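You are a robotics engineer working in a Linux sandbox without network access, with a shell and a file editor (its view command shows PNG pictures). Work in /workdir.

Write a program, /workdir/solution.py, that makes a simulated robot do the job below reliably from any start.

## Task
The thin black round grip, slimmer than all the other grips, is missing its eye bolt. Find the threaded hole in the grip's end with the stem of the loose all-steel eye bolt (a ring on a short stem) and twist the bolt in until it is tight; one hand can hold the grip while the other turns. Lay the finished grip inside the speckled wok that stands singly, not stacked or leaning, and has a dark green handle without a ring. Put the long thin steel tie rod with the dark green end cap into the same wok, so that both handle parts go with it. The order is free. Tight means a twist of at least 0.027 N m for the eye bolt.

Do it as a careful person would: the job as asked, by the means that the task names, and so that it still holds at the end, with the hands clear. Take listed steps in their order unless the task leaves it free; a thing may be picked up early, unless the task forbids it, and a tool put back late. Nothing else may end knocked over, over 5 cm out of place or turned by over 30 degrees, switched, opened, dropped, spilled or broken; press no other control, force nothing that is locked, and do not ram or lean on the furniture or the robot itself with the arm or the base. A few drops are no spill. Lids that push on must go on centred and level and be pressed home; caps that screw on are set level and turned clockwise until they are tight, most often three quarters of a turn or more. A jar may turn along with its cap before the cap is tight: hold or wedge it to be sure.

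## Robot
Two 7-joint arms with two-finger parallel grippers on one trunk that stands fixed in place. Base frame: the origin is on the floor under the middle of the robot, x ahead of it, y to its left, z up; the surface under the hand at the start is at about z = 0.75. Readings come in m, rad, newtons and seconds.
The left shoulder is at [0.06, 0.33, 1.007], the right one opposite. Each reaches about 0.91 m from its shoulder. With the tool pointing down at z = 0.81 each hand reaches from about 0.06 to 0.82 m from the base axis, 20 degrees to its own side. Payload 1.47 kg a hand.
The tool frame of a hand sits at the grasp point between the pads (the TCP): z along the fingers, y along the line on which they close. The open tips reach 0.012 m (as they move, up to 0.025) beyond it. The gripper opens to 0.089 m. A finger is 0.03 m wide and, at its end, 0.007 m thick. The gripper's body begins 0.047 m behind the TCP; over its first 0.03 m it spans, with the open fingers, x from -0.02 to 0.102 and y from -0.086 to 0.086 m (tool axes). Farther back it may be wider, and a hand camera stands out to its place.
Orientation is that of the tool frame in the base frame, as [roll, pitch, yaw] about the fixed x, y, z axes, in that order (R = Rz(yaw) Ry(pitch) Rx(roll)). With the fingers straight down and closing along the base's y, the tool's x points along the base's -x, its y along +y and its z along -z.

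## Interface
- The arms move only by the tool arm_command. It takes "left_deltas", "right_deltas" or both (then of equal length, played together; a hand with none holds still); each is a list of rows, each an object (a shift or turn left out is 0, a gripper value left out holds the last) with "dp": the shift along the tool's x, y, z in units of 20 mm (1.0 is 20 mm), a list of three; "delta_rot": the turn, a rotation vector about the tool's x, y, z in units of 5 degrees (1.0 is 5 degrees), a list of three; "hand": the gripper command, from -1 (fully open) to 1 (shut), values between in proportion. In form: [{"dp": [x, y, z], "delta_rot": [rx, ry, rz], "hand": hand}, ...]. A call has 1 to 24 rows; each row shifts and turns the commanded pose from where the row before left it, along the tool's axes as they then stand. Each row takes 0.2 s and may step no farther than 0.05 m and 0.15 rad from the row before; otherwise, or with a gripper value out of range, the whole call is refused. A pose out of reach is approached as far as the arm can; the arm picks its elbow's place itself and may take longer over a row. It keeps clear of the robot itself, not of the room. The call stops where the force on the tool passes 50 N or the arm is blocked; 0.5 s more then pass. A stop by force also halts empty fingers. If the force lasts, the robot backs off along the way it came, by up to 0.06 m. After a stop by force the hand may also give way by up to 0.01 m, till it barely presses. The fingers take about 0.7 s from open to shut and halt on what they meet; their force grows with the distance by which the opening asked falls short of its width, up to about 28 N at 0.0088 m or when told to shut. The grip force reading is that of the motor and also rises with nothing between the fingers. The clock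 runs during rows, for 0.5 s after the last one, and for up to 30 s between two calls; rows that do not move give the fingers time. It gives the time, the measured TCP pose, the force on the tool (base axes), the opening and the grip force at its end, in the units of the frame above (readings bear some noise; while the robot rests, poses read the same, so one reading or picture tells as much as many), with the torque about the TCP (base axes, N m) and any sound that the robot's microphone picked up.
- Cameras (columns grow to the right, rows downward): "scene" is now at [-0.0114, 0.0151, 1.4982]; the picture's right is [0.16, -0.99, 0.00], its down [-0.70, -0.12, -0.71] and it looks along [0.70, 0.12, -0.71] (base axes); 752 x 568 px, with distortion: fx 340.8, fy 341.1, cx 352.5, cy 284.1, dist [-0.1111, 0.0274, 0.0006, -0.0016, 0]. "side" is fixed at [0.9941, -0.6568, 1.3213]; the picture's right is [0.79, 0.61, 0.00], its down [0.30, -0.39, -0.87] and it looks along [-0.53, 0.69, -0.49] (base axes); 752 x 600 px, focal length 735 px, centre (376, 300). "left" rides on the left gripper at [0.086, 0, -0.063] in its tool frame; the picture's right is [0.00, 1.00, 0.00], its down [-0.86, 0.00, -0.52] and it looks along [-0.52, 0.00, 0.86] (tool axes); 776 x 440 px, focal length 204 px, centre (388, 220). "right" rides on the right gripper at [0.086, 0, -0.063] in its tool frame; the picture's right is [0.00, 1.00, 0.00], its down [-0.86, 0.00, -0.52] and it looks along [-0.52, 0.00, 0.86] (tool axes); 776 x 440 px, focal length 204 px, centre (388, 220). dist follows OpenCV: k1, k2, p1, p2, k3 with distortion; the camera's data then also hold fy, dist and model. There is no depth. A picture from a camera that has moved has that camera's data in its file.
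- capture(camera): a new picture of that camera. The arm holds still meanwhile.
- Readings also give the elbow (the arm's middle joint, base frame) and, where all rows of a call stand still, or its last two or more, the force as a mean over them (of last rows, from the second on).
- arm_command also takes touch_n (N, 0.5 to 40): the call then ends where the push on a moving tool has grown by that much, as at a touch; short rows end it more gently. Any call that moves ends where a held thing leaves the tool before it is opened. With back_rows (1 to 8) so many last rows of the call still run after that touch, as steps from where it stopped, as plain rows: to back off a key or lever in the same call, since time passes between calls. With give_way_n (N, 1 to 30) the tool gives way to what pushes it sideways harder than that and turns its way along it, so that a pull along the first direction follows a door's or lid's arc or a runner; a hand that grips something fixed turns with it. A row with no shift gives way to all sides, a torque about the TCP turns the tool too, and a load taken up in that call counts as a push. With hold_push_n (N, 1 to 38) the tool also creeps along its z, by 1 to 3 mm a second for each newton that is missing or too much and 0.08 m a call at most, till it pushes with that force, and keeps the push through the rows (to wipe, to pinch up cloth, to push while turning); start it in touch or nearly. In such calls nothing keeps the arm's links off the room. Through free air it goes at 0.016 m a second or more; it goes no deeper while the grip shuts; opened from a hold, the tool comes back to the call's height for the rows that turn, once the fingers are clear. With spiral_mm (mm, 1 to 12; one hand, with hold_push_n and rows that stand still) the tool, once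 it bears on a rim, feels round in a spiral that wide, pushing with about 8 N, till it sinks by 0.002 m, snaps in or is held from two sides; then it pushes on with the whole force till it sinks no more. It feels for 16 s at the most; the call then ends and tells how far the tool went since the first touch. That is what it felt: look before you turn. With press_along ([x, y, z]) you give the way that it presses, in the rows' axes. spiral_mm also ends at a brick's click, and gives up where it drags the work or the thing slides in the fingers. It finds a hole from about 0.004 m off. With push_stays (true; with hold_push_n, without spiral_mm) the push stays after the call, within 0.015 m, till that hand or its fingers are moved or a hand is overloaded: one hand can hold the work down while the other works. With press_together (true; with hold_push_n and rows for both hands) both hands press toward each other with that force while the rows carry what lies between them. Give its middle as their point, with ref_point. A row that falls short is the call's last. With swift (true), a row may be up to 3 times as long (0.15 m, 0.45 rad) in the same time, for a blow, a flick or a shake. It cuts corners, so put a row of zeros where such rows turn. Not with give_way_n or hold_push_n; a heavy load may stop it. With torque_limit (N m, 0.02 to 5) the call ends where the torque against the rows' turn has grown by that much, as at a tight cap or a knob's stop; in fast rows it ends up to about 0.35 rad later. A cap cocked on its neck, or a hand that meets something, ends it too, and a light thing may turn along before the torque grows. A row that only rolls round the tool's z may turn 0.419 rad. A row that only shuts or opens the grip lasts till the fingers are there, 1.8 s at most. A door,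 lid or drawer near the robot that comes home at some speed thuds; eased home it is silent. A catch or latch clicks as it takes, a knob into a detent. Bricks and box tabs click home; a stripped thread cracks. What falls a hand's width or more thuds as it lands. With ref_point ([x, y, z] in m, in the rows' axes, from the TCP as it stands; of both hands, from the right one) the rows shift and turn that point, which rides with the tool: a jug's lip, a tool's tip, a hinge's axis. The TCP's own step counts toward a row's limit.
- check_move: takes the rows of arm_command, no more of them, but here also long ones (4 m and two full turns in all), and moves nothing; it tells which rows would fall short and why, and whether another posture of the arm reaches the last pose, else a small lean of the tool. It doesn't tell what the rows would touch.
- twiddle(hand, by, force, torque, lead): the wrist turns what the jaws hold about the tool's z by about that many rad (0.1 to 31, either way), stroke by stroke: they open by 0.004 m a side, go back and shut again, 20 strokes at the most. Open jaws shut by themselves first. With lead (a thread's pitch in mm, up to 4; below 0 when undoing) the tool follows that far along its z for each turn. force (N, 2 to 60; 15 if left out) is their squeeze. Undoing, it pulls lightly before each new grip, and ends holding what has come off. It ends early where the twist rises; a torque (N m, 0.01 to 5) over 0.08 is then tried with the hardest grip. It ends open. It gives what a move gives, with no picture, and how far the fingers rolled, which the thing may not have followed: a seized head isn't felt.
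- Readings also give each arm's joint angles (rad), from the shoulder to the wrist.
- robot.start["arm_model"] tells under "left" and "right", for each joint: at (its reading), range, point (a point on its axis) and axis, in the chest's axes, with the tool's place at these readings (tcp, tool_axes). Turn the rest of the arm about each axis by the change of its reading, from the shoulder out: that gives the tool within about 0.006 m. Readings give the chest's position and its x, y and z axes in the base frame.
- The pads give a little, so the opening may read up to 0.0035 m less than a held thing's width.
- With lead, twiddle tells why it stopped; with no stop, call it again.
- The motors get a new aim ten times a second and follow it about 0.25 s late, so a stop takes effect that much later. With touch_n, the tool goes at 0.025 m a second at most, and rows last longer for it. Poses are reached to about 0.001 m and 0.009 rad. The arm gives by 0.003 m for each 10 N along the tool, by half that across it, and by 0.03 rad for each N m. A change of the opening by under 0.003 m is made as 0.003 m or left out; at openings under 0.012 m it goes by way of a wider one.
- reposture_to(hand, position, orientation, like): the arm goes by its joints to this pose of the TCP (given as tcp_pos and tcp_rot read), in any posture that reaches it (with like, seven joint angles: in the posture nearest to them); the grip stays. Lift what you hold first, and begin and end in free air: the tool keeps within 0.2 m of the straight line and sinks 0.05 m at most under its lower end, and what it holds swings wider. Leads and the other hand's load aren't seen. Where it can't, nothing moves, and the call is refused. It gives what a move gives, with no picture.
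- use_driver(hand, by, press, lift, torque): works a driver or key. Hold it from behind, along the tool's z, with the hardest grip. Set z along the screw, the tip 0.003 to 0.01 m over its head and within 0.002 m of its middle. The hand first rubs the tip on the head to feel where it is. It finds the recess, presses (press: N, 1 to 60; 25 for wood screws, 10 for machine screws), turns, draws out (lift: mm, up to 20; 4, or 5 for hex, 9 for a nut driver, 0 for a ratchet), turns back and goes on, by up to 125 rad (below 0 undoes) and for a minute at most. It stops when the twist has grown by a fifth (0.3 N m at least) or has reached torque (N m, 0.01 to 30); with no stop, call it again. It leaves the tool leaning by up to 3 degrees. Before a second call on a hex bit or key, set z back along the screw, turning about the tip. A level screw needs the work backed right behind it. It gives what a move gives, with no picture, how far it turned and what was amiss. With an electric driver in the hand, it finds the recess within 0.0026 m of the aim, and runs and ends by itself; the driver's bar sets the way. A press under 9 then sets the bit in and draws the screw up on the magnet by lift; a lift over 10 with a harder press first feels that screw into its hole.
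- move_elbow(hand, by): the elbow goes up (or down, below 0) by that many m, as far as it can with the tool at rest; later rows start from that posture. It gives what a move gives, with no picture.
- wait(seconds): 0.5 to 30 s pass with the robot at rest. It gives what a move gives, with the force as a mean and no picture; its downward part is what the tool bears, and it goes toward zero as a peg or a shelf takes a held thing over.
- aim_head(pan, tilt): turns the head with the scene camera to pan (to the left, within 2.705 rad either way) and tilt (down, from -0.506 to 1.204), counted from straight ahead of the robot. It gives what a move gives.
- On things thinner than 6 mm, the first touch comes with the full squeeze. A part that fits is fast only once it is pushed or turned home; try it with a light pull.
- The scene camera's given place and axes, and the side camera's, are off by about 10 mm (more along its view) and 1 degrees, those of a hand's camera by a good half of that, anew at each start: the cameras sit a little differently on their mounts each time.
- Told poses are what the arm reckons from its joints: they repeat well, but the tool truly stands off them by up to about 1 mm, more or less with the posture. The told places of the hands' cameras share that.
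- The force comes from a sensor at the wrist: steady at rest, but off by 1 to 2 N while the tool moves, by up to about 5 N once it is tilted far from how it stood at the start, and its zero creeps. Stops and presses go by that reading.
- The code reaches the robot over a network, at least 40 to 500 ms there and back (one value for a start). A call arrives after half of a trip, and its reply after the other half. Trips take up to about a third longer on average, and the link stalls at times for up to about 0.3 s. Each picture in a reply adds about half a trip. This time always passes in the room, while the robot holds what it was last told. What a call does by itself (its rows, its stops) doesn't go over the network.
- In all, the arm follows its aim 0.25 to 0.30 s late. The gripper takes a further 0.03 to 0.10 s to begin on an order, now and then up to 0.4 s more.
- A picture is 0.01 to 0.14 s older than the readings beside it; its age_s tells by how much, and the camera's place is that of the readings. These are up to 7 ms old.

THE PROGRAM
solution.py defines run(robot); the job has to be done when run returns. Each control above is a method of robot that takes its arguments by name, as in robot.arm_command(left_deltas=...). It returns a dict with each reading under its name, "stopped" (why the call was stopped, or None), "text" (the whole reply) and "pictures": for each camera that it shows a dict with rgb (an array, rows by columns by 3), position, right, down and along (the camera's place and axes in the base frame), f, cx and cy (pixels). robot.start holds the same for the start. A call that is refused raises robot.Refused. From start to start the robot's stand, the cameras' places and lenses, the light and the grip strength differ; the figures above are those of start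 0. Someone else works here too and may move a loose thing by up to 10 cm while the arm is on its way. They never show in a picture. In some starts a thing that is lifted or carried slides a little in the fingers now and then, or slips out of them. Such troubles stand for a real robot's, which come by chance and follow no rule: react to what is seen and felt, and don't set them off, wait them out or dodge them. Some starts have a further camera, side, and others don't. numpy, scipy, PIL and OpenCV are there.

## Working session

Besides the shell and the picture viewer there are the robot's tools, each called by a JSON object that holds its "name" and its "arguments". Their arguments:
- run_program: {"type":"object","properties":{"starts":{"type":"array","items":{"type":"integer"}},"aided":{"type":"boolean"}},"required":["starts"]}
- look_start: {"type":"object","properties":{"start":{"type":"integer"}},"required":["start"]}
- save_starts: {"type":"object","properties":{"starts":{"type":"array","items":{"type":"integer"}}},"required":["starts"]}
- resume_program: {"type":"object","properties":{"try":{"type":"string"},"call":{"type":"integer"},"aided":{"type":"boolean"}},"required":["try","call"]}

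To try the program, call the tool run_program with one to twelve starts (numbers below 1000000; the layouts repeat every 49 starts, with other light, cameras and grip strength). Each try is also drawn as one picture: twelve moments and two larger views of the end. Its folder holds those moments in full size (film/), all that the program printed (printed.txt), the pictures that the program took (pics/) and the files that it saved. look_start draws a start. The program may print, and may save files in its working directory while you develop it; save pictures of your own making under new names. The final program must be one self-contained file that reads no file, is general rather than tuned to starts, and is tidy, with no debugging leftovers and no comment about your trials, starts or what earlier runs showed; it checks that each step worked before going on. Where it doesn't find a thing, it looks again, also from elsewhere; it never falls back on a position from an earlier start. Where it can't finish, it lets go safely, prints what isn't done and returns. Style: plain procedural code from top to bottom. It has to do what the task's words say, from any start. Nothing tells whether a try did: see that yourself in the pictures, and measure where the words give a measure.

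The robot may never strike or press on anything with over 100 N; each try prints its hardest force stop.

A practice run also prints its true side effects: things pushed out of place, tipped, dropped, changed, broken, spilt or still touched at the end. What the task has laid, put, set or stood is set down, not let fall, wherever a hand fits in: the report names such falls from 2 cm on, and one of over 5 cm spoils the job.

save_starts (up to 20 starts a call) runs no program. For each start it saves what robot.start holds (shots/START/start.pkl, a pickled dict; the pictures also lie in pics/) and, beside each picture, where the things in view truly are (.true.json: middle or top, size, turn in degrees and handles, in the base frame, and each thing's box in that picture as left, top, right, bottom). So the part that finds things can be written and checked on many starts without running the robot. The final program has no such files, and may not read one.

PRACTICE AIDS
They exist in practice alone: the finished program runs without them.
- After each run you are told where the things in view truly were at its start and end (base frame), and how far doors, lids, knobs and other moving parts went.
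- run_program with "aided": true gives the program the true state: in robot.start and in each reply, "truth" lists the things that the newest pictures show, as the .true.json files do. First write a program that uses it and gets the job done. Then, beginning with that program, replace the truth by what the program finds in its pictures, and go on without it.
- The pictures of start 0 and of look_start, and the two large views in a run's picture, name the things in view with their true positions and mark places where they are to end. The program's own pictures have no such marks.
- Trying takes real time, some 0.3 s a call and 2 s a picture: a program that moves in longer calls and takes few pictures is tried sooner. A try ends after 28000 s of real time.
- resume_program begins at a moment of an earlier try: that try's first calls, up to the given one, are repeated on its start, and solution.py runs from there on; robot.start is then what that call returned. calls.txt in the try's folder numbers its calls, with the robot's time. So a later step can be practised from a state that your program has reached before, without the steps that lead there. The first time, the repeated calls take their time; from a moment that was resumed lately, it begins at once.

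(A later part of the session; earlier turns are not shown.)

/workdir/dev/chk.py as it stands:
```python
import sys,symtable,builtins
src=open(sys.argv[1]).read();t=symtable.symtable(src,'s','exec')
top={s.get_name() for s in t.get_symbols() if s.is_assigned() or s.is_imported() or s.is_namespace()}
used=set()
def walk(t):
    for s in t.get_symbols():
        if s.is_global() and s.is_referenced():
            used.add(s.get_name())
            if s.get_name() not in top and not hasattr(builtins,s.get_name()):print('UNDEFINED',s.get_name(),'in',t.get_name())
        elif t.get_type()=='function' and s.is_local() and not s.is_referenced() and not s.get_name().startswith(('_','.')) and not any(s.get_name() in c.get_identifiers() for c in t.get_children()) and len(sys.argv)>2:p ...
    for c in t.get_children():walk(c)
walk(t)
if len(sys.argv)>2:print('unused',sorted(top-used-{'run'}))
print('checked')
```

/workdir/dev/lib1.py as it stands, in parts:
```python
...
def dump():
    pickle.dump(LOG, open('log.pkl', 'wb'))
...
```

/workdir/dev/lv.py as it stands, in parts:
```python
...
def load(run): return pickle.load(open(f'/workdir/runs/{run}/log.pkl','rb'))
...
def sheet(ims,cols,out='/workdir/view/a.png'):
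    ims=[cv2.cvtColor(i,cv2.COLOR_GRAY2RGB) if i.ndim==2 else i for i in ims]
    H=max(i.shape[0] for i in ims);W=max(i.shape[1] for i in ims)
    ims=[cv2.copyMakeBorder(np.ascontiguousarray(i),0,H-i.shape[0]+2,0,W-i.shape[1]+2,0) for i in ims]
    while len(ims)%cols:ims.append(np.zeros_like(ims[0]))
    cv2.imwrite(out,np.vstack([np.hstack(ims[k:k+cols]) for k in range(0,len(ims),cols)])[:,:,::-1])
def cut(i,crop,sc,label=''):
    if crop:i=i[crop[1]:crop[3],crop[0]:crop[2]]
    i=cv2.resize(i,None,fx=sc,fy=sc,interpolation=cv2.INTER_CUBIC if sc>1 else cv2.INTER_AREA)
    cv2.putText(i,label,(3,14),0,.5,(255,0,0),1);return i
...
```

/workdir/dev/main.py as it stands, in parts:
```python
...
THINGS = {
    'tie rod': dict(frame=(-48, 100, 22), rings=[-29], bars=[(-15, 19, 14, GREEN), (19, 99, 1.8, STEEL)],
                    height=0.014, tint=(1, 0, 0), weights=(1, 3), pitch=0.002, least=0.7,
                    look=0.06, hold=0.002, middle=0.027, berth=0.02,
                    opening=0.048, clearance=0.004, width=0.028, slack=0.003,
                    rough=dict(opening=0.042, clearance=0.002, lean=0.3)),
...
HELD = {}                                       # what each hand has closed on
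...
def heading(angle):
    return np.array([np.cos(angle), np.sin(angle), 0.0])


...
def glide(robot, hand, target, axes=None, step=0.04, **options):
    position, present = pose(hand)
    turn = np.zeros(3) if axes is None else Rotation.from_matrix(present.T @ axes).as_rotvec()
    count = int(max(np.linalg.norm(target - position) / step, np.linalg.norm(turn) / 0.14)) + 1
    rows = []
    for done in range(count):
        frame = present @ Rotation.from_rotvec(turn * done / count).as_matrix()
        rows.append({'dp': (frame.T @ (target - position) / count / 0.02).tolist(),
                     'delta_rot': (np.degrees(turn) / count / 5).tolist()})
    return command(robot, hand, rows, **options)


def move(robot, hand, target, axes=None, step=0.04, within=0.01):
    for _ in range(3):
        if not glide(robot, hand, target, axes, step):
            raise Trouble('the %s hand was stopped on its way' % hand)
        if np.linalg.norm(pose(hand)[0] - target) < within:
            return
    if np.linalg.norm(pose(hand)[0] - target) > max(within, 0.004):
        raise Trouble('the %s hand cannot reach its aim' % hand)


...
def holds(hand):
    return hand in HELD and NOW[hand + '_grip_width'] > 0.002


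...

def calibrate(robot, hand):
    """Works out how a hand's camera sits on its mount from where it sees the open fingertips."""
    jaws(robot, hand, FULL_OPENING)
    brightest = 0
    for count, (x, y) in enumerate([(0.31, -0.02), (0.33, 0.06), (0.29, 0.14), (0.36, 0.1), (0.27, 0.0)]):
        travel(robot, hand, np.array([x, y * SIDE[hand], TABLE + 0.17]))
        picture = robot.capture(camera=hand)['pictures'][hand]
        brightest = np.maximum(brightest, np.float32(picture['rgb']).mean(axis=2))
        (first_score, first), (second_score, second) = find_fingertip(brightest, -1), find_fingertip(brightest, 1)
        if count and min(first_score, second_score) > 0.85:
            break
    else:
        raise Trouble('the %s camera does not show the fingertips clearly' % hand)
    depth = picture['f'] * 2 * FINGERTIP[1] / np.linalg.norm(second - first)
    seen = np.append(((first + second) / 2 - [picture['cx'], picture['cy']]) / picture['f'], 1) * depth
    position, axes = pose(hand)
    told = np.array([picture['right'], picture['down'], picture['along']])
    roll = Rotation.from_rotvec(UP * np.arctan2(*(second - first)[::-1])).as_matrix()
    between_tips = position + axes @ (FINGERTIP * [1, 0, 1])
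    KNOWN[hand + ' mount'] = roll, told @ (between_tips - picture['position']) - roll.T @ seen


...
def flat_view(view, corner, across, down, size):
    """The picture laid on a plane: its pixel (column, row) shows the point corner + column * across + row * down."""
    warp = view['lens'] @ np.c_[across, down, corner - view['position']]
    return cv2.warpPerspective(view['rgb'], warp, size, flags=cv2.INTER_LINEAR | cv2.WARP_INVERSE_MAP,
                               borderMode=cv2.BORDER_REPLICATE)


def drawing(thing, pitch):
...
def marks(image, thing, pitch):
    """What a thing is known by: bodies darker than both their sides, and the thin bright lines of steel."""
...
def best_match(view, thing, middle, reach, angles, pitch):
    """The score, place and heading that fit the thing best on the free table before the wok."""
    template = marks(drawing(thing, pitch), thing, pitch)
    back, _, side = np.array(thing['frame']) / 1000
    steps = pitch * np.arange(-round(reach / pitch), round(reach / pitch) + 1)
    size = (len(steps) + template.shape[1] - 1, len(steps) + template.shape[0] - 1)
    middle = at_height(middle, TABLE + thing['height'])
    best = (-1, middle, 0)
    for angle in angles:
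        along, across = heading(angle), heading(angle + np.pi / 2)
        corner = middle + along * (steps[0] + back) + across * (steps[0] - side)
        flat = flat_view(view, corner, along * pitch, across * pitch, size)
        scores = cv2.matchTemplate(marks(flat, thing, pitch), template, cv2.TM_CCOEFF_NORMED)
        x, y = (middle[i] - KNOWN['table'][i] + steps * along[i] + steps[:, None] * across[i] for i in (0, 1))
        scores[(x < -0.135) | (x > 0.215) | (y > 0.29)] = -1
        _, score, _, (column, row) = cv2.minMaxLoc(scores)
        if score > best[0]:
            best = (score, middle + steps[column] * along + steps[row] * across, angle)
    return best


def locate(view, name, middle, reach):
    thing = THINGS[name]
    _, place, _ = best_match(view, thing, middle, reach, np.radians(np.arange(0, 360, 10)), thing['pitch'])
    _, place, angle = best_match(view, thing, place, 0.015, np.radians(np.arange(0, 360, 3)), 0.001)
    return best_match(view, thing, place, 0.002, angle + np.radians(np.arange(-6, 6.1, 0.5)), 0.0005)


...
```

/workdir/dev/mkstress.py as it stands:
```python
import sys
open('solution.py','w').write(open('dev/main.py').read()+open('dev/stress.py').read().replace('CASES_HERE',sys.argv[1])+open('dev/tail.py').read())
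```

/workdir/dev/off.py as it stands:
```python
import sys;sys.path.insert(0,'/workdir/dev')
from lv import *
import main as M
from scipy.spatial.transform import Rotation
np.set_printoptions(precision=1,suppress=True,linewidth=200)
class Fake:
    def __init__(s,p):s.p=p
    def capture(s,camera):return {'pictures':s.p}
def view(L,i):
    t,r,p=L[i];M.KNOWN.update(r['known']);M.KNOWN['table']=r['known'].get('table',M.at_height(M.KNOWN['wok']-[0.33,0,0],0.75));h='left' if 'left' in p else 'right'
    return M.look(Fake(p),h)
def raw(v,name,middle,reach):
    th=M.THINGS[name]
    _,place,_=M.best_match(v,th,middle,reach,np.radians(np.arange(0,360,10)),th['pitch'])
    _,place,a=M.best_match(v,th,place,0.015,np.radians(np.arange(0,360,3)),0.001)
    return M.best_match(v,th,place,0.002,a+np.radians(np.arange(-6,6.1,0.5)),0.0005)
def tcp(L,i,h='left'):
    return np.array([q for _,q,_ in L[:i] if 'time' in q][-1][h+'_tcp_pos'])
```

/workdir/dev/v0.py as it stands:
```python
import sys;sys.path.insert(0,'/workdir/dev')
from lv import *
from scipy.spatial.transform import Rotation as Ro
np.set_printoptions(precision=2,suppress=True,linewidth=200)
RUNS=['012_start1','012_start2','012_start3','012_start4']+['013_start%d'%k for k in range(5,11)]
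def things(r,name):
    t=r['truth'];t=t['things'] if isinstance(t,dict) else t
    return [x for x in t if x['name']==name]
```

View /workdir/view/a.png

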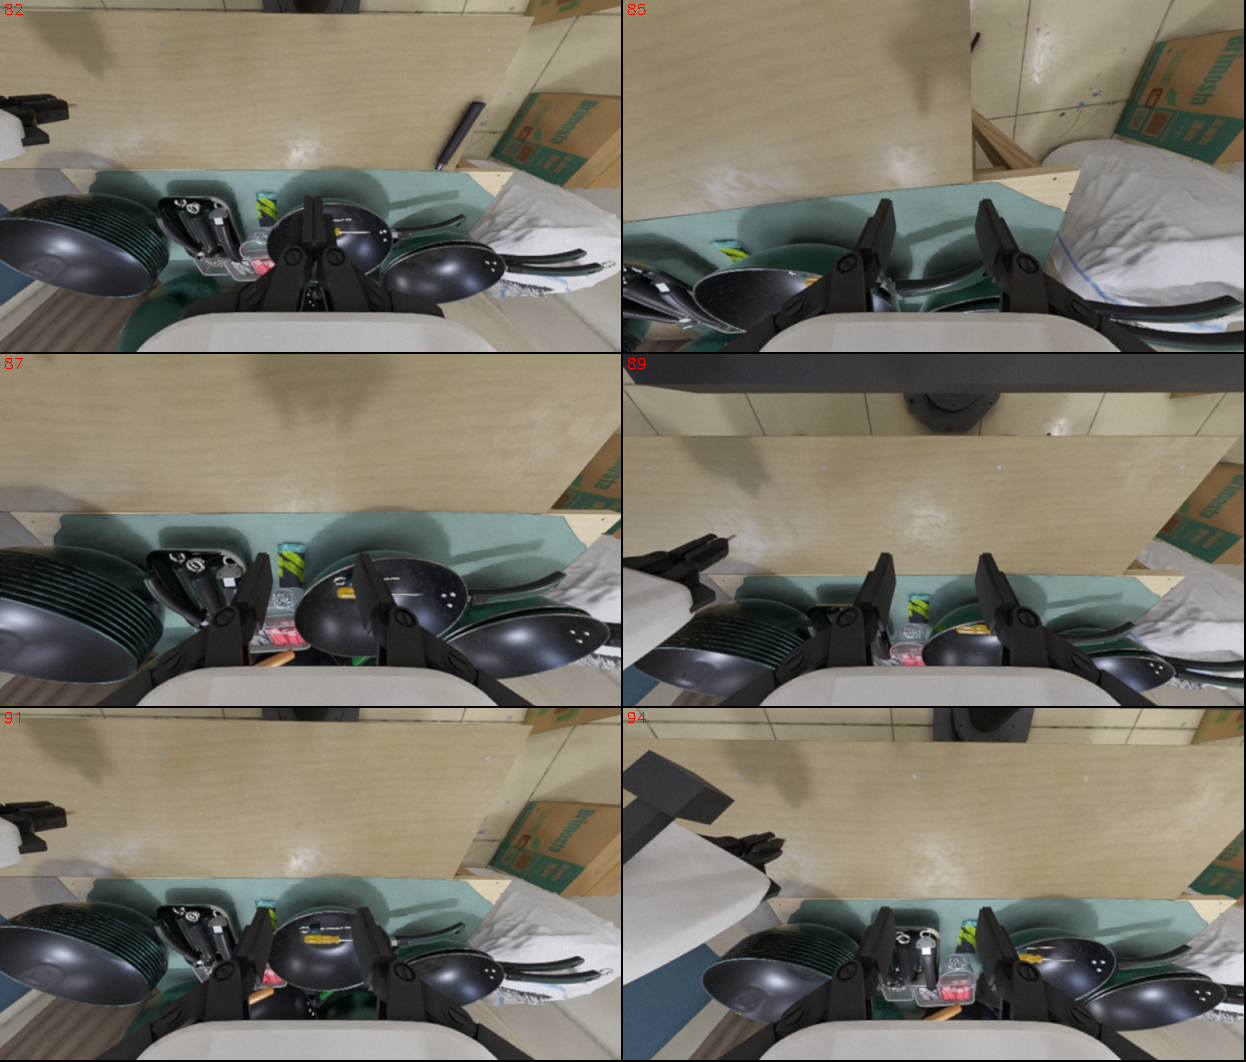

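```bash
cd /workdir && for x in "026_start54 84 96" "026_start76 81 92" "026_start70 79 90" "024_start47 98 108"; do echo == $x; python3 dev/tr.py $x | grep -v capture | cut -c1-150; done; python3 dev/tr.py 026_start74 92 460 | grep -E "set_dow|touch_d|clasp" | cut -c1-170 | head -40
```

```text
== 026_start54 84 96
 84 146.4 run>persist>fit_bolt>pick>grasp>shift>move l 339.6 -181.4 817.1 F[-0.4 -0.1 -0.5] Tz0.00 w22.1 q-3.01  
 85 148.1 run>persist>fit_bolt>hold_leve>travel>move l 384.6 -94.9 847.9 F[-0.5 -0.3  0.1] Tz0.01 w0.0 q-2.64 row 5 (left hand): the held thing left t
 86 149.2 run>persist>recover>move l 384.3 -95.0 885.4 F[-0.4  0.  -0.1] Tz0.00 w0.0 q-2.65  
 87 151.6 run>persist>fit_bolt>pick>search>travel>move l 391.4 0.1 1028.8 F[-0.4  0.1  0.3] Tz0.00 w0.0 q-2.37  
 89 154.8 run>persist>fit_bolt>pick>grasp>jaws l 391.2 0.1 1028.6 F[-0.4  0.   0.3] Tz0.00 w60.1 q-2.37  
 90 157.5 run>persist>fit_bolt>pick>grasp>approach>travel>move l 478.0 -116.0 880.9 F[-0.6  0.   0. ] Tz0.00 w60.1 q-3.04  
 92 160.6 run>persist>fit_bolt>pick>grasp>approach>travel>move l 435.2 -73.8 809.0 F[-0.3 -0.1  0.2] Tz0.01 w60.1 q-3.02  
 94 162.6 run>persist>fit_bolt>pick>grasp>jaws l 435.3 -73.8 809.2 F[-0.4  0.   0.1] Tz0.01 w43.2 q-3.02  
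 95 163.6 run>persist>fit_bolt>pick>grasp>move l 434.6 -70.0 804.1 F[-0.3  0.1  0.3] Tz0.00 w43.2 q-3.03  
 96 167.7 run>persist>fit_bolt>pick>grasp>touch_dow l 434.1 -70.1 774.0 F[-0.6  0.1  0.8] Tz0.02 w43.2 q-3.00 row 17 (left hand): the force on the too
== 026_start76 81 92
 81 139.5 run>persist>fit_bolt>pick>grasp>shift>move l 376.1 -104.4 816.5 F[ 0.3  0.1 -1.2] Tz-0.01 w22.1 q-2.15  
 82 141.0 run>persist>fit_bolt>hold_leve>travel>move l 469.3 -21.6 875.5 F[ 0.  -0.2 -0.1] Tz0.00 w0.0 q-2.41 row 4 (left hand): the held thing left t
 83 142.9 run>persist>fit_bolt>pick>search>travel>move l 389.4 0.6 1030.2 F[-0.1  0.1  0.3] Tz0.00 w0.0 q-2.37  
 85 146.6 run>persist>fit_bolt>pick>grasp>jaws l 389.7 0.6 1029.7 F[-0.2  0.2 -0.2] Tz0.00 w60.3 q-2.37  
 86 148.3 run>persist>fit_bolt>pick>grasp>approach>travel>move l 497.3 22.3 880.4 F[ 0.5 -0.5 -0.1] Tz0.00 w60.3 q-2.58  
 88 151.5 run>persist>fit_bolt>pick>grasp>approach>travel>move l 434.4 28.1 809.7 F[-0.3 -0.2 -0.5] Tz0.01 w60.3 q-2.50  
 90 154.1 run>persist>fit_bolt>pick>grasp>jaws l 435.0 27.9 810.1 F[-0.2  0.1 -0.4] Tz-0.01 w43.2 q-2.51  
 91 155.0 run>persist>fit_bolt>pick>grasp>move l 435.0 28.9 805.0 F[ 0.3 -0.1 -0.3] Tz0.00 w43.2 q-2.50  
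 92 159.4 run>persist>fit_bolt>pick>grasp>touch_dow l 435.0 29.0 773.7 F[-0.5  0.   0.4] Tz0.00 w43.2 q-2.51 row 19 (left hand): the force on the tool
== 026_start70 79 90
 79 140.8 run>persist>fit_bolt>pick>grasp>clasp>jaws l 378.1 -104.7 777.2 F[ 0.   0.2 -0.6] Tz-0.02 w22.0 q-2.33  
 80 142.8 run>persist>fit_bolt>pick>grasp>shift>move l 377.6 -104.7 817.6 F[ 0.   0.  -0.5] Tz-0.01 w0.0 q-2.30 row 5 (left hand): the held thing left
 81 144.5 run>persist>recover>move l 377.9 -104.8 885.2 F[-0.2  0.3 -0.5] Tz-0.01 w0.0 q-2.27  
 82 147.0 run>persist>fit_bolt>pick>search>travel>move l 389.4 -0.4 1029.4 F[ 0.1  0.  -0.5] Tz-0.01 w0.0 q-2.35  
 84 150.4 run>persist>fit_bolt>pick>grasp>jaws l 389.5 -0.3 1029.3 F[ 0.1 -0.1 -0.5] Tz-0.01 w60.4 q-2.35  
 85 153.0 run>persist>fit_bolt>pick>grasp>approach>travel>move l 427.3 -118.5 881.1 F[ 0.   0.1 -0.6] Tz-0.01 w60.4 q-2.41  
 87 156.0 run>persist>fit_bolt>pick>grasp>approach>travel>move l 365.7 -115.9 809.5 F[ 0.3  0.2 -0.7] Tz-0.01 w60.4 q-2.34  
 89 158.9 run>persist>fit_bolt>pick>grasp>jaws l 365.7 -115.9 809.5 F[ 0.3  0.1 -0.7] Tz-0.01 w43.1 q-2.34  
 90 159.8 run>persist>fit_bolt>pick>grasp>move l 365.1 -116.6 804.0 F[ 0.1  0.  -0.4] Tz-0.02 w43.1 q-2.33  
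== 024_start47 98 108
 98 186.6 run>persist>fit_bolt>hold_leve>travel>move l 380.5 -61.5 855.5 F[-0.5  0.7 -0.7] Tz-0.01 w22.0 q-0.43 grip/l -30.7 0.5 16.4 y6.0 t90 bolt/r 
 99 188.3 run>persist>fit_bolt>hold_leve>travel>move l 395.9 -42.1 864.4 F[-0.8  0.2  0. ] Tz-0.01 w0.0 q-1.24 bolt/r 0.0 -0.1 23.6 y-38.0 t0 row 6 (l
100 189.4 run>persist>recover>move l 395.5 -42.8 885.2 F[-0.2  0.3  0. ] Tz0.00 w0.0 q-1.27 bolt/r 0.0 -0.3 23.6 y-38.0 t0  
101 191.6 run>persist>fit_bolt>pick>search>travel>move l 390.4 1.0 1030.0 F[-0.3  0.3  0. ] Tz-0.01 w0.0 q-2.39 bolt/r -0.1 -0.2 23.7 y-38.0 t0  
103 194.6 run>persist>fit_bolt>pick>grasp>jaws l 390.5 0.5 1029.9 F[-0.4  0.5  0. ] Tz0.00 w60.4 q-2.39 bolt/r 0.1 -0.2 23.6 y-38.0 t0  
104 197.1 run>persist>fit_bolt>pick>grasp>approach>travel>move l 435.1 -7.6 880.1 F[-0.3  0.2  0.1] Tz-0.01 w60.4 q-1.11 bolt/r 0.1 -0.1 23.6 y-38.0 t
106 199.8 run>persist>fit_bolt>pick>grasp>approach>travel>move l 412.5 -61.7 809.8 F[-0.4  0.3 -0.1] Tz0.00 w60.4 q-0.91 bolt/r 0.1 -0.2 23.6 y-38.0 t
108 202.3 run>persist>fit_bolt>pick>grasp>jaws l 411.6 -61.7 809.5 F[-0.2  0.5  0.2] Tz0.00 w43.2 q-0.91 bolt/r 0.1 -0.2 23.6 y-38.0 t0  
 98 167.9 run>persist>fit_bolt>pick>set_down>travel>move r 356.5 17.9 861.4 F[ 0.1 -0.6 -0.2] Tz0.00 w4.4 q-2.35  
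 99 169.2 run>persist>fit_bolt>pick>set_down>move r 357.8 17.1 860.0 F[ 0.1 -0.3  0.3] Tz0.00 w4.4 q-2.88  
100 174.9 run>persist>fit_bolt>pick>set_down>touch_dow r 358.2 17.2 790.7 F[ 0.  -0.4  1.2] Tz0.02 w4.4 q-3.05 row 24 (right hand): the force on the tool changed  
101 176.9 run>persist>fit_bolt>pick>set_down>jaws r 357.3 17.0 790.9 F[ 0.2 -0.1  0.1] Tz0.03 w40.0 q-3.05  
102 178.8 run>persist>fit_bolt>pick>set_down>shift>move r 357.4 16.0 870.9 F[ 0.1 -0.5 -0.1] Tz0.00 w40.0 q-2.87  
123 220.9 run>persist>fit_bolt>pick_bolt>pick>grasp>touch_dow l 358.8 22.5 774.8 F[-0.4  0.4  1.1] Tz-0.02 w41.1 q-0.86 row 17 (left hand): the force on the tool changed 
124 222.0 run>persist>fit_bolt>pick_bolt>pick>grasp>clasp>jaws l 358.5 22.5 775.5 F[1.  0.3 3.3] Tz-0.02 w28.9 q-0.86  
131 238.4 run>persist>fit_bolt>hand_over>touch_dow r 360.2 -43.0 914.3 F[ 0.2 -0.2  1.2] Tz0.01 w24.8 q-2.24 row 11 (right hand): the force on the tool changed  
133 240.3 run>persist>fit_bolt>hand_over>clasp>jaws r 360.2 -42.8 915.2 F[ 0.  -0.4  0.3] Tz0.01 w7.8 q-2.24  
134 241.4 run>persist>fit_bolt>hand_over>clasp>jaws r 360.2 -43.0 915.2 F[ 0.1 -0.7  0. ] Tz0.01 w4.4 q-2.24  
137 244.6 run>persist>fit_bolt>hand_over>clasp>jaws l 363.5 -20.0 874.5 F[5.2 0.  3.8] Tz-0.79 w7.0 q-2.84  
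138 245.6 run>persist>fit_bolt>hand_over>clasp>jaws l 363.2 -19.8 874.6 F[4.6 0.1 3.8] Tz-0.79 w4.8 q-2.84  
141 248.6 run>persist>fit_bolt>hand_over>clasp>jaws r 361.4 -36.4 926.2 F[ 0.3 -0.2  0. ] Tz0.01 w8.1 q-2.23  
142 249.7 run>persist>fit_bolt>hand_over>clasp>jaws r 361.4 -36.3 926.1 F[ 0.2 -0.1  0.1] Tz0.01 w4.4 q-2.23  
189 356.6 run>persist>fit_bolt>pick>set_down>travel>move r 355.9 18.6 860.0 F[ 0.  -0.1 -0.3] Tz0.00 w4.4 q-2.25  
190 357.8 run>persist>fit_bolt>pick>set_down>move r 358.3 17.2 860.2 F[ 0.3 -0.2  0.1] Tz0.01 w4.4 q-2.89  
191 363.3 run>persist>fit_bolt>pick>set_down>touch_dow r 356.9 18.3 790.7 F[0.3 0.  0.1] Tz0.03 w4.4 q-3.07  
192 364.5 run>persist>fit_bolt>pick>set_down>touch_dow r 357.5 17.9 790.6 F[ 0.1 -1.   1.3] Tz0.01 w4.4 q-3.06 row 3 (right hand): the force on the tool changed b 
193 365.8 run>persist>fit_bolt>pick>set_down>jaws r 357.5 17.9 790.6 F[ 0.3  0.1 -0.1] Tz0.02 w40.0 q-3.06  
194 367.7 run>persist>fit_bolt>pick>set_down>shift>move r 357.5 17.6 870.3 F[ 0.  -0.3  0. ] Tz0.01 w40.0 q-2.87  
210 407.4 run>persist>fit_bolt>pick_bolt>pick>grasp>touch_dow l 356.4 23.2 774.7 F[-0.1  0.2  0.2] Tz-0.03 w40.7 q-0.94 row 17 (left hand): the force on the tool changed 
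211 408.5 run>persist>fit_bolt>pick_bolt>pick>grasp>clasp>jaws l 356.8 23.2 775.6 F[0.8 0.6 2.8] Tz-0.03 w28.9 q-0.94  
215 420.7 run>persist>recover>set_down>travel>move l 364.0 -21.4 874.7 F[0.  0.4 0.1] Tz-0.03 w4.4 q-2.32  
216 421.8 run>persist>recover>set_down>travel>move l 356.3 19.5 859.5 F[-0.6  0.1 -0.6] Tz-0.04 w4.4 q-2.35  
217 423.8 run>persist>recover>set_down>move l 358.0 17.7 859.4 F[-0.6  0.5 -0.6] Tz-0.09 w4.4 q-2.16  
218 429.4 run>persist>recover>set_down>touch_dow l 357.7 19.3 787.2 F[-0.8  0.6 -0.8] Tz-0.10 w4.4 q-2.15  
219 430.7 run>persist>recover>set_down>touch_dow l 357.7 18.5 786.5 F[-1.5  0.7  0.4] Tz-0.11 w4.4 q-2.15 row 3 (left hand): the force on the tool changed by 
220 431.9 run>persist>recover>set_down>jaws l 357.7 18.6 786.4 F[-0.6  0.5 -0.6] Tz-0.09 w40.0 q-2.15  
221 433.8 run>persist>recover>set_down>shift>move l 357.9 18.6 867.2 F[-0.8  0.1 -0.5] Tz-0.10 w40.0 q-2.15  
232 454.3 run>persist>fit_bolt>pick_bolt>pick>grasp>touch_dow l 370.3 18.8 774.8 F[-0.2  0.3  0.5] Tz-0.03 w40.7 q-2.56 row 17 (left hand): the force on the tool changed 
233 455.4 run>persist>fit_bolt>pick_bolt>pick>grasp>clasp>jaws l 370.5 18.3 775.6 F[-0.4 -1.2  2.5] Tz-0.02 w28.9 q-2.56  
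246 477.8 run>persist>fit_bolt>pick_bolt>pick>grasp>touch_dow l 364.5 -3.9 774.7 F[-0.4  0.4  0.4] Tz-0.03 w41.1 q-1.96 row 18 (left hand): the force on the tool changed 
247 479.1 run>persist>fit_bolt>pick_bolt>pick>grasp>clasp>jaws l 364.9 -4.4 775.7 F[ 0.4 -0.9  2.6] Tz-0.04 w28.9 q-1.96  
262 510.9 run>persist>fit_bolt>pick_bolt>pick>grasp>touch_dow l 393.7 -143.3 775.3 F[0.1 0.3 0.2] Tz-0.03 w41.1 q2.41 row 17 (left hand): the force on the tool changed b 
263 512.0 run>persist>fit_bolt>pick_bolt>pick>grasp>clasp>jaws l 394.3 -143.1 776.0 F[1.3 0.7 2.2] Tz-0.01 w28.9 q2.41  
273 536.9 run>persist>fit_bolt>hand_over>touch_dow r 360.5 -42.3 914.4 F[ 0.4 -0.1  0.6] Tz0.00 w24.8 q-2.21 row 11 (right hand): the force on the tool changed  
275 538.8 run>persist>fit_bolt>hand_over>clasp>jaws r 360.4 -42.2 915.6 F[ 0.3 -0.3  0. ] Tz0.01 w8.1 q-2.21  
276 539.9 run>persist>fit_bolt>hand_over>clasp>jaws r 360.2 -42.9 915.2 F[ 0.1 -2.8  0.2] Tz-0.01 w4.4 q-2.21  
279 543.3 run>persist>fit_bolt>hand_over>clasp>jaws l 364.2 -20.1 874.8 F[5.  0.5 3.7] Tz-0.75 w7.0 q-2.85  
280 544.3 run>persist>fit_bolt>hand_over>clasp>jaws l 363.9 -20.2 874.8 F[4.1 0.4 3.9] Tz-0.77 w4.8 q-2.85  
```

```bash
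cd /workdir && python3 dev/tr.py 026_start74 281 460 | grep -E "grasp" | cut -c1-150 | head -60
python3 - <<'E'
import sys;sys.path.insert(0,'dev')
from off import *
L=load('026_start74')
ims=[]
for i,(t,r,p) in enumerate(L):
    if i>84 and p and 'time' not in r:
        st=r['stack']
        if 'pick_bolt' in st or 'calibrate' in st: continue
        v=view(L,i);h='left' if 'left' in p else 'right';tp=tcp(L,i,h)
        s,pl,a=M.locate(v,'grip',tp,0.45 if st[-2]=='search' else 0.12)
        if s>0.6 or st[-2]!='search':
            print(i,st[-2],h,'%.2f'%s,pl*1e3,round(np.degrees(a)))
            q=v['lens']@(pl-v['position']);im=np.uint8(v['rgb']).copy();cv2.circle(im,(int(q[0]/q[2]),int(q[1]/q[2])),8,(255,0,255),2)
            ims.append(cut(im,None,0.6,'%d %.2f'%(i,s)))
sheet(ims[:18],3)
E
```

```text
300 583.3 run>persist>fit_bolt>pick>grasp>jaws l 299.5 -81.0 949.9 F[0.  0.4 0.2] Tz-0.04 w59.9 q-2.09  
301 586.4 run>persist>fit_bolt>pick>grasp>approach>travel>move l 478.4 70.1 880.7 F[-0.3  0.1 -0.1] Tz-0.04 w59.9 q-1.01  
302 run>persist>fit_bolt>pick>grasp>approach>look capture
303 589.4 run>persist>fit_bolt>pick>grasp>jaws l 478.7 70.1 880.7 F[-0.2  0.3  0.1] Tz-0.04 w35.9 q-1.01  
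304 590.7 run>persist>fit_bolt>pick>grasp>move l 480.7 11.0 875.6 F[ 0.5  1.  -0.1] Tz-0.09 w35.9 q-0.60  
305 596.2 run>persist>fit_bolt>pick>grasp>touch_dow l 480.4 10.8 827.6 F[-0.3  0.4  0.3] Tz-0.04 w35.9 q-0.56  
306 601.9 run>persist>fit_bolt>pick>grasp>touch_dow l 480.3 10.7 781.1 F[-0.3  0.5  0.6] Tz-0.04 w35.9 q-0.50 row 24 (left hand): the force on the too
307 602.8 run>persist>fit_bolt>pick>grasp>shift>move l 480.3 10.8 781.9 F[-0.1  0.6  0.2] Tz-0.05 w35.9 q-0.51  
308 604.0 run>persist>fit_bolt>pick>grasp>clasp>jaws l 480.2 10.8 781.9 F[-0.2  0.4  0. ] Tz-0.04 w0.0 q-0.51  
309 605.3 run>persist>fit_bolt>pick>grasp>jaws l 480.2 10.8 781.9 F[-0.1  0.6  0.2] Tz-0.05 w35.9 q-0.51  
310 607.0 run>persist>fit_bolt>pick>grasp>shift>move l 480.1 11.2 842.7 F[-0.2  0.4  0.4] Tz-0.05 w35.9 q-0.58  
339 675.5 run>persist>fit_bolt>pick>grasp>jaws r 356.4 18.3 869.6 F[ 0.6  0.  -0.1] Tz0.04 w59.9 q-2.90  
340 679.6 run>persist>fit_bolt>pick>grasp>approach>travel>move r 454.9 -123.1 875.9 F[0.4 0.  0.1] Tz0.01 w59.9 q-0.28  
341 683.7 run>persist>fit_bolt>pick>grasp>approach>travel>move r 551.7 -265.4 880.4 F[ 0.3 -0.2  0.1] Tz0.00 w59.9 q1.74  
342 run>persist>fit_bolt>pick>grasp>approach>look capture
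347 704.0 run>persist>fit_bolt>pick_bolt>pick>grasp>jaws l 389.3 0.3 1030.4 F[0.2 0.2 0.1] Tz-0.04 w59.9 q-2.35  
348 707.0 run>persist>fit_bolt>pick_bolt>pick>grasp>approach>travel>move l 358.3 37.6 879.5 F[-0.1  0.2  0.4] Tz-0.03 w59.9 q-0.73  
349 run>persist>fit_bolt>pick_bolt>pick>grasp>approach>look capture
350 709.6 run>persist>fit_bolt>pick_bolt>pick>grasp>approach>travel>move l 357.1 26.3 809.9 F[0.  0.3 0. ] Tz-0.04 w59.9 q-0.76  
351 run>persist>fit_bolt>pick_bolt>pick>grasp>approach>look capture
352 712.2 run>persist>fit_bolt>pick_bolt>pick>grasp>jaws l 357.3 26.1 810.4 F[0.  0.5 0. ] Tz-0.03 w40.7 q-0.76  
353 713.2 run>persist>fit_bolt>pick_bolt>pick>grasp>move l 358.9 25.2 805.7 F[0.4 0.2 0.1] Tz-0.02 w40.7 q-0.75  
354 714.1 run>persist>fit_bolt>pick_bolt>pick>grasp>move l 357.7 26.1 804.9 F[0.  0.2 0.1] Tz-0.02 w40.7 q-0.75  
355 718.2 run>persist>fit_bolt>pick_bolt>pick>grasp>touch_dow l 358.2 26.1 774.7 F[-0.1  0.6  0.6] Tz-0.02 w40.7 q-0.79 row 17 (left hand): the force 
356 719.3 run>persist>fit_bolt>pick_bolt>pick>grasp>clasp>jaws l 358.5 25.9 775.8 F[0.7 0.5 2.4] Tz-0.01 w28.9 q-0.79  
357 721.0 run>persist>fit_bolt>pick_bolt>pick>grasp>shift>move l 358.4 26.1 814.7 F[ 0.3  0.5 -0.3] Tz-0.03 w28.9 q-0.76  
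396 794.5 run>persist>fit_bolt>pick>grasp>jaws r 356.1 19.1 938.9 F[ 0.2 -0.3 -0.2] Tz0.01 w59.9 q-2.73  
397 798.5 run>persist>fit_bolt>pick>grasp>approach>travel>move r 333.7 -225.8 909.8 F[ 0.4 -0.6  0.2] Tz0.00 w59.9 q-0.67  
398 802.6 run>persist>fit_bolt>pick>grasp>approach>travel>move r 310.6 -471.3 879.3 F[ 0.4 -0.6  0.1] Tz0.01 w59.9 q0.81  
399 run>persist>fit_bolt>pick>grasp>approach>look capture
404 821.6 run>persist>fit_bolt>pick_bolt>pick>grasp>jaws l 389.5 -0.8 1030.4 F[ 0.3  0.7 -0.2] Tz-0.03 w59.9 q-2.35  
405 824.1 run>persist>fit_bolt>pick_bolt>pick>grasp>approach>travel>move l 353.5 28.3 880.3 F[0.1 0.4 0.3] Tz-0.02 w59.9 q-1.18  
406 run>persist>fit_bolt>pick_bolt>pick>grasp>approach>look capture
407 826.1 run>persist>fit_bolt>pick_bolt>pick>grasp>approach>travel>move l 349.7 16.7 810.8 F[0.3 0.5 0.1] Tz-0.03 w59.9 q-1.15  
408 run>persist>fit_bolt>pick_bolt>pick>grasp>approach>look capture
409 828.6 run>persist>fit_bolt>pick_bolt>pick>grasp>jaws l 349.3 17.0 810.7 F[0.2 0.4 0.2] Tz-0.02 w40.7 q-1.15  
410 829.5 run>persist>fit_bolt>pick_bolt>pick>grasp>move l 349.2 16.8 805.1 F[0.3 0.4 0.1] Tz-0.02 w40.7 q-1.16  
411 833.7 run>persist>fit_bolt>pick_bolt>pick>grasp>touch_dow l 349.4 17.2 774.7 F[-0.2  0.3  0.8] Tz-0.03 w40.7 q-1.19 row 18 (left hand): the force 
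412 834.8 run>persist>fit_bolt>pick_bolt>pick>grasp>clasp>jaws l 349.2 16.6 775.8 F[-0.7  0.6  2.7] Tz-0.03 w28.9 q-1.19  
413 836.5 run>persist>fit_bolt>pick_bolt>pick>grasp>shift>move l 349.7 16.7 814.5 F[ 0.1  0.4 -0.2] Tz-0.02 w28.9 q-1.16  
453 913.6 run>persist>fit_bolt>pick>grasp>jaws r 357.3 19.2 870.6 F[ 0.1 -0.4  0.1] Tz0.00 w59.9 q-2.88  
454 916.7 run>persist>fit_bolt>pick>grasp>approach>travel>move r 593.5 -355.8 880.0 F[-8.   5.1  1.4] Tz-0.33 w59.6 q-2.81  
455 run>persist>fit_bolt>pick>grasp>approach>look capture
85 approach left 0.55 [541.1 197.8 761. ] 144
87 search left 0.63 [ 551.5 -290.7  761. ] 270
89 search left 0.61 [480.1  47.2 761. ] 208
91 search left 0.62 [478.9  81.3 761. ] 270
111 approach right 0.50 [ 560.9 -274.2  761. ] 86
148 search left 0.60 [478.8  78.6 761. ] 271
177 search left 0.60 [488.3  52.  761. ] 29
181 search left 0.61 [479.4  86.3 761. ] 90
185 search left 0.63 [ 551.3 -287.7  761. ] 90
198 approach right 0.50 [ 561.2 -275.4  761. ] 88
290 search left 0.63 [478.6  72.5 761. ] 90
293 search left 0.63 [479.3  40.3 761. ] 90
297 search left 0.62 [ 321.8 -527.8  761. ] 270
302 approach left 0.62 [485.9  56.1 761. ] 90
313 search left 0.62 [479.1  58.4 761. ] 271
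323 search left 0.63 [479.6  77.2 761. ] 271
327 search left 0.60 [475.7  23.9 761. ] 272
329 search left 0.71 [ 313.3 -531.   761. ] 270
342 approach right 0.52 [ 563.6 -257.9  761. ] 83
387 search left 0.68 [ 552.1 -294.2  761. ] 270
389 search left 0.64 [479.6  47.7 761. ] 207
399 approach right 0.56 [ 401.6 -358.7  761. ] 239
455 approach right 0.62 [ 495.  -448.3  761. ] 272
```

View /workdir/view/a.png

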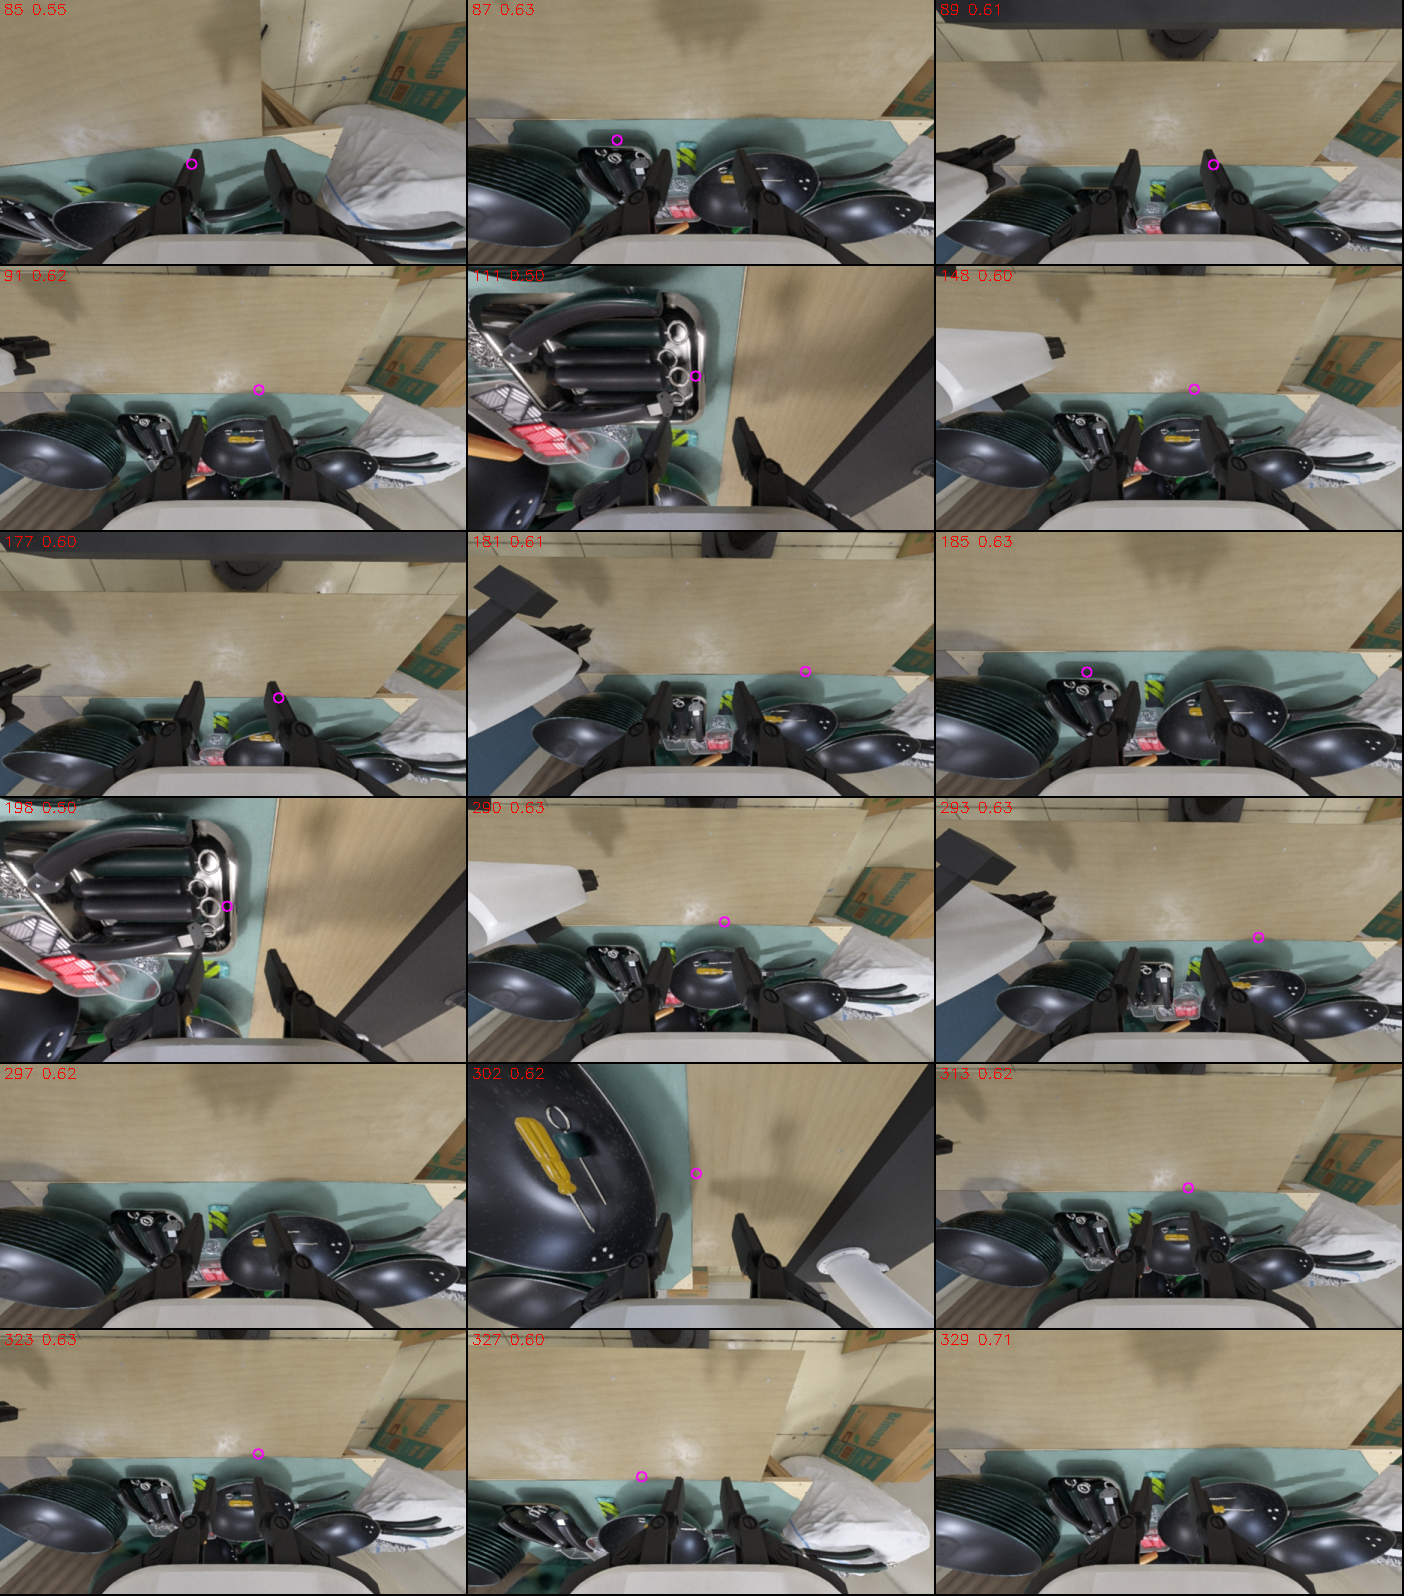

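```bash
cd /workdir && ls runs | grep -E "^02[0-6]" | tr '\n' ' '; cat > dev/amp.py <<'E'
from off import *
import os
from multiprocessing import Pool
def slope(v,name,pl,a):
    th=M.THINGS[name];pitch=0.001
    T=M.marks(M.drawing(th,pitch),th,pitch);back,_,side=np.array(th['frame'])/1000
    al,ac=M.heading(a),M.heading(a+np.pi/2);m=20
    flat=M.flat_view(v,pl+al*(back-m*pitch)+ac*(-side-m*pitch),al*pitch,ac*pitch,(T.shape[1]+2*m,T.shape[0]+2*m))
    I=M.marks(flat,th,pitch)[m:-m,m:-m]
    Tc=T-T.mean(axis=(0,1));return float((I*Tc).sum()/(Tc**2).sum())
def one(run):
    cv2.setNumThreads(1)
    L=load(run);out=[]
    for i,(t,r,p) in enumerate(L):
        if not(i and p and 'time' not in r):continue
        st=r['stack']
        if st[-2] not in('search','approach') or 'table' not in r['known']:continue
        name='tie rod' if 'put_tie_rod' in st else 'eye bolt' if 'pick_bolt' in st else 'grip'
        v=view(L,i);h='left' if 'left' in p else 'right';tp=tcp(L,i,h)
        s,pl,a=M.locate(v,name,tp,0.45 if st[-2]=='search' else 0.12)
        q=v['lens']@(pl-v['position']);q=q[:2]/q[2]
        out.append((run,i,name,st[-2],s,slope(v,name,pl,a),pl,a,q))
    return out
if __name__=='__main__':
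    runs=sorted(os.path.basename(r) for g in sys.argv[1:] for r in glob.glob('/workdir/runs/'+g) if os.path.exists(r+'/log.pkl'))
    res=sum(Pool(os.cpu_count()).map(one,runs,1),[])
    pickle.dump(res,open('/workdir/dev/amp.pkl','wb'))
E
cd dev && nproc && time python3 amp.py '02[2346]_*' && python3 - <<'E'
import pickle,numpy as np
R=pickle.load(open('amp.pkl','rb'))
for name in('tie rod','eye bolt','grip'):
    least={'tie rod':.7,'eye bolt':.58,'grip':.75}[name]
    r=[x for x in R if x[2]==name and x[4]>least and not(x[0]=='026_start74' and name=='grip')]
    print(name,len(r),'score',np.percentile([x[4] for x in r],[0,5,50]).round(2),'slope',np.percentile([x[5] for x in r],[0,1,5,50,100]).round(2))
for x in R:
    if x[2]=='grip' and (x[4]<0.8 or x[5]<0.6) and x[4]>0.6:print(x[0],x[1],x[3],'%.2f slope %.2f'%x[4:6],(x[6][:2]*1e3).round(),x[8].round())
E
```

```text
020_start21 020_start22 020_start26 020_start30 021_start21 021_start22 022_start19 022_start25 022_start32 022_start33 022_start34 022_start35 022_start36 022_start37 022_start38 022_start39 022_start40 022_start41 023_start34 024_start42 024_start43 024_start44 024_start45 024_start46 024_start47 024_start48 024_start49 024_start50 024_start51 024_start52 024_start53 025_start54 025_start55 025_start56 025_start57 025_start58 025_start59 025_start60 025_start61 025_start62 025_start63 025_start64 025_start65 026_start54 026_start66 026_start67 026_start68 026_start69 026_start70 026_start71 026_start72 026_start73 026_start74 026_start75 026_start76 2
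tie rod 95 score [0.7  0.71 0.87] slope [0.69 0.69 0.7  0.81 0.93]
eye bolt 259 score [0.64 0.7  0.86] slope [0.37 0.39 0.44 0.7  0.91]
grip 208 score [0.76 0.89 0.94] slope [0.56 0.66 0.74 0.82 1.01]
022_start33 70 approach 0.63 slope 0.46 [418. -55.] [441. 286.]
022_start34 140 search 0.60 slope 0.06 [ 222. -256.] [-129.   17.]
022_start34 202 search 0.67 slope 0.06 [ 265. -278.] [-90.  76.]
022_start34 278 search 0.68 slope 0.15 [ 267. -254.] [-71.  77.]
022_start34 414 search 0.65 slope 0.05 [ 269. -277.] [-86.  82.]
022_start34 418 search 0.61 slope 0.46 [552. -19.] [419. 305.]
022_start34 568 search 0.62 slope 0.04 [225. 388.] [849.  94.]
024_start42 71 approach 0.76 slope 0.56 [ 296. -128.] [353. 267.]
024_start44 74 approach 0.71 slope 0.56 [ 291. -140.] [348. 253.]
024_start46 71 approach 0.63 slope 0.50 [ 368. -158.] [321. 288.]
026_start74 87 search 0.63 slope 0.14 [ 552. -291.] [249. 233.]
026_start74 89 search 0.61 slope 0.35 [480.  47.] [463. 275.]
026_start74 91 search 0.62 slope 0.06 [479.  81.] [432. 207.]
026_start74 148 search 0.60 slope 0.05 [479.  79.] [431. 206.]
026_start74 177 search 0.60 slope 0.34 [488.  52.] [464. 277.]
026_start74 181 search 0.61 slope 0.06 [479.  86.] [563. 232.]
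026_start74 185 search 0.63 slope 0.13 [ 551. -288.] [251. 233.]
026_start74 290 search 0.63 slope 0.06 [479.  72.] [428. 206.]
026_start74 293 search 0.63 slope 0.06 [479.  40.] [537. 232.]
026_start74 297 search 0.62 slope 0.06 [ 322. -528.] [-88.  29.]
026_start74 302 approach 0.62 slope 0.06 [486.  56.] [381. 182.]
026_start74 313 search 0.62 slope 0.06 [479.  58.] [420. 207.]
026_start74 323 search 0.63 slope 0.06 [480.  77.] [431. 207.]
026_start74 327 search 0.60 slope 0.06 [476.  24.] [289. 245.]
026_start74 329 search 0.71 slope 0.04 [ 313. -531.] [-99.  22.]
026_start74 387 search 0.68 slope 0.14 [ 552. -294.] [247. 234.]
026_start74 389 search 0.64 slope 0.36 [480.  48.] [462. 274.]
026_start74 455 approach 0.62 slope 0.10 [ 495. -448.] [245. 138.]
real	8m24.735s
user	14m48.706s
sys	0m34.698s
```

```bash
cd /workdir && python3 - <<'E'
s=open('dev/main.py').read()
def rep(a,b):
    global s
    assert s.count(a)==1,a
    s=s.replace(a,b)
rep('''def move(robot, hand, target, axes=None, step=0.04, within=0.01):
''','''def move(robot, hand, target, axes=None, step=0.04, within=0.01):
    """The round grip is carried gently: dropped at speed, it would roll off the table."""
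    if holds(hand) and HELD[hand] == 'grip':
        step = min(step, 0.01)
''')
rep('''    """The score, place and heading that fit the thing best on the free table before the wok."""
    template = marks(drawing(thing, pitch), thing, pitch)
''','''    """The score, place and heading that fit the thing best on the free table before the wok.

    Seams and shadows may have the right shape, but they lack the contrast.
    """
    template = marks(drawing(thing, pitch), thing, pitch)
    least_contrast = 0.22 * cv2.matchTemplate(template, template, cv2.TM_CCOEFF)[0, 0]
''')
rep('''        flat = flat_view(view, corner, along * pitch, across * pitch, size)
        scores = cv2.matchTemplate(marks(flat, thing, pitch), template, cv2.TM_CCOEFF_NORMED)
''','''        seen = marks(flat_view(view, corner, along * pitch, across * pitch, size), thing, pitch)
        scores, contrast = (cv2.matchTemplate(seen, template, kind) for kind in (cv2.TM_CCOEFF_NORMED, cv2.TM_CCOEFF))
''')
rep("scores[(x < -0.135) | (x > 0.215) | (y > 0.29)] = -1","scores[(contrast < least_contrast) | (x < -0.135) | (x > 0.215) | (y > 0.29)] = -1")
open('dev/main.py','w').write(s)
E
python3 dev/chk.py dev/main.py u; cd dev; cp amp.pkl amp0.pkl; (time python3 amp.py '02[2346]_*') > amp.log 2>&1; python3 - <<'E'
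import pickle,numpy as np
A=pickle.load(open('amp0.pkl','rb'));B=pickle.load(open('amp.pkl','rb'));n=0
for a,b in zip(A,B):
    if abs(a[4]-b[4])>0.01 or np.linalg.norm(a[6]-b[6])>0.001:
        if max(a[4],b[4])>0.45:print(a[0],a[1],a[2],a[3],'%.2f/%.2f -> %.2f/%.2f'%(a[4],a[5],b[4],b[5]),(a[6][:2]*1e3).round(),(b[6][:2]*1e3).round())
    else:n+=1
print(n,'same of',len(A))
E
```

```text
unused local sums in locate_wok
unused []
checked
Still running in the background as job /tmp/bash_jobs.1000/331e553f159d (pid 6720).
```

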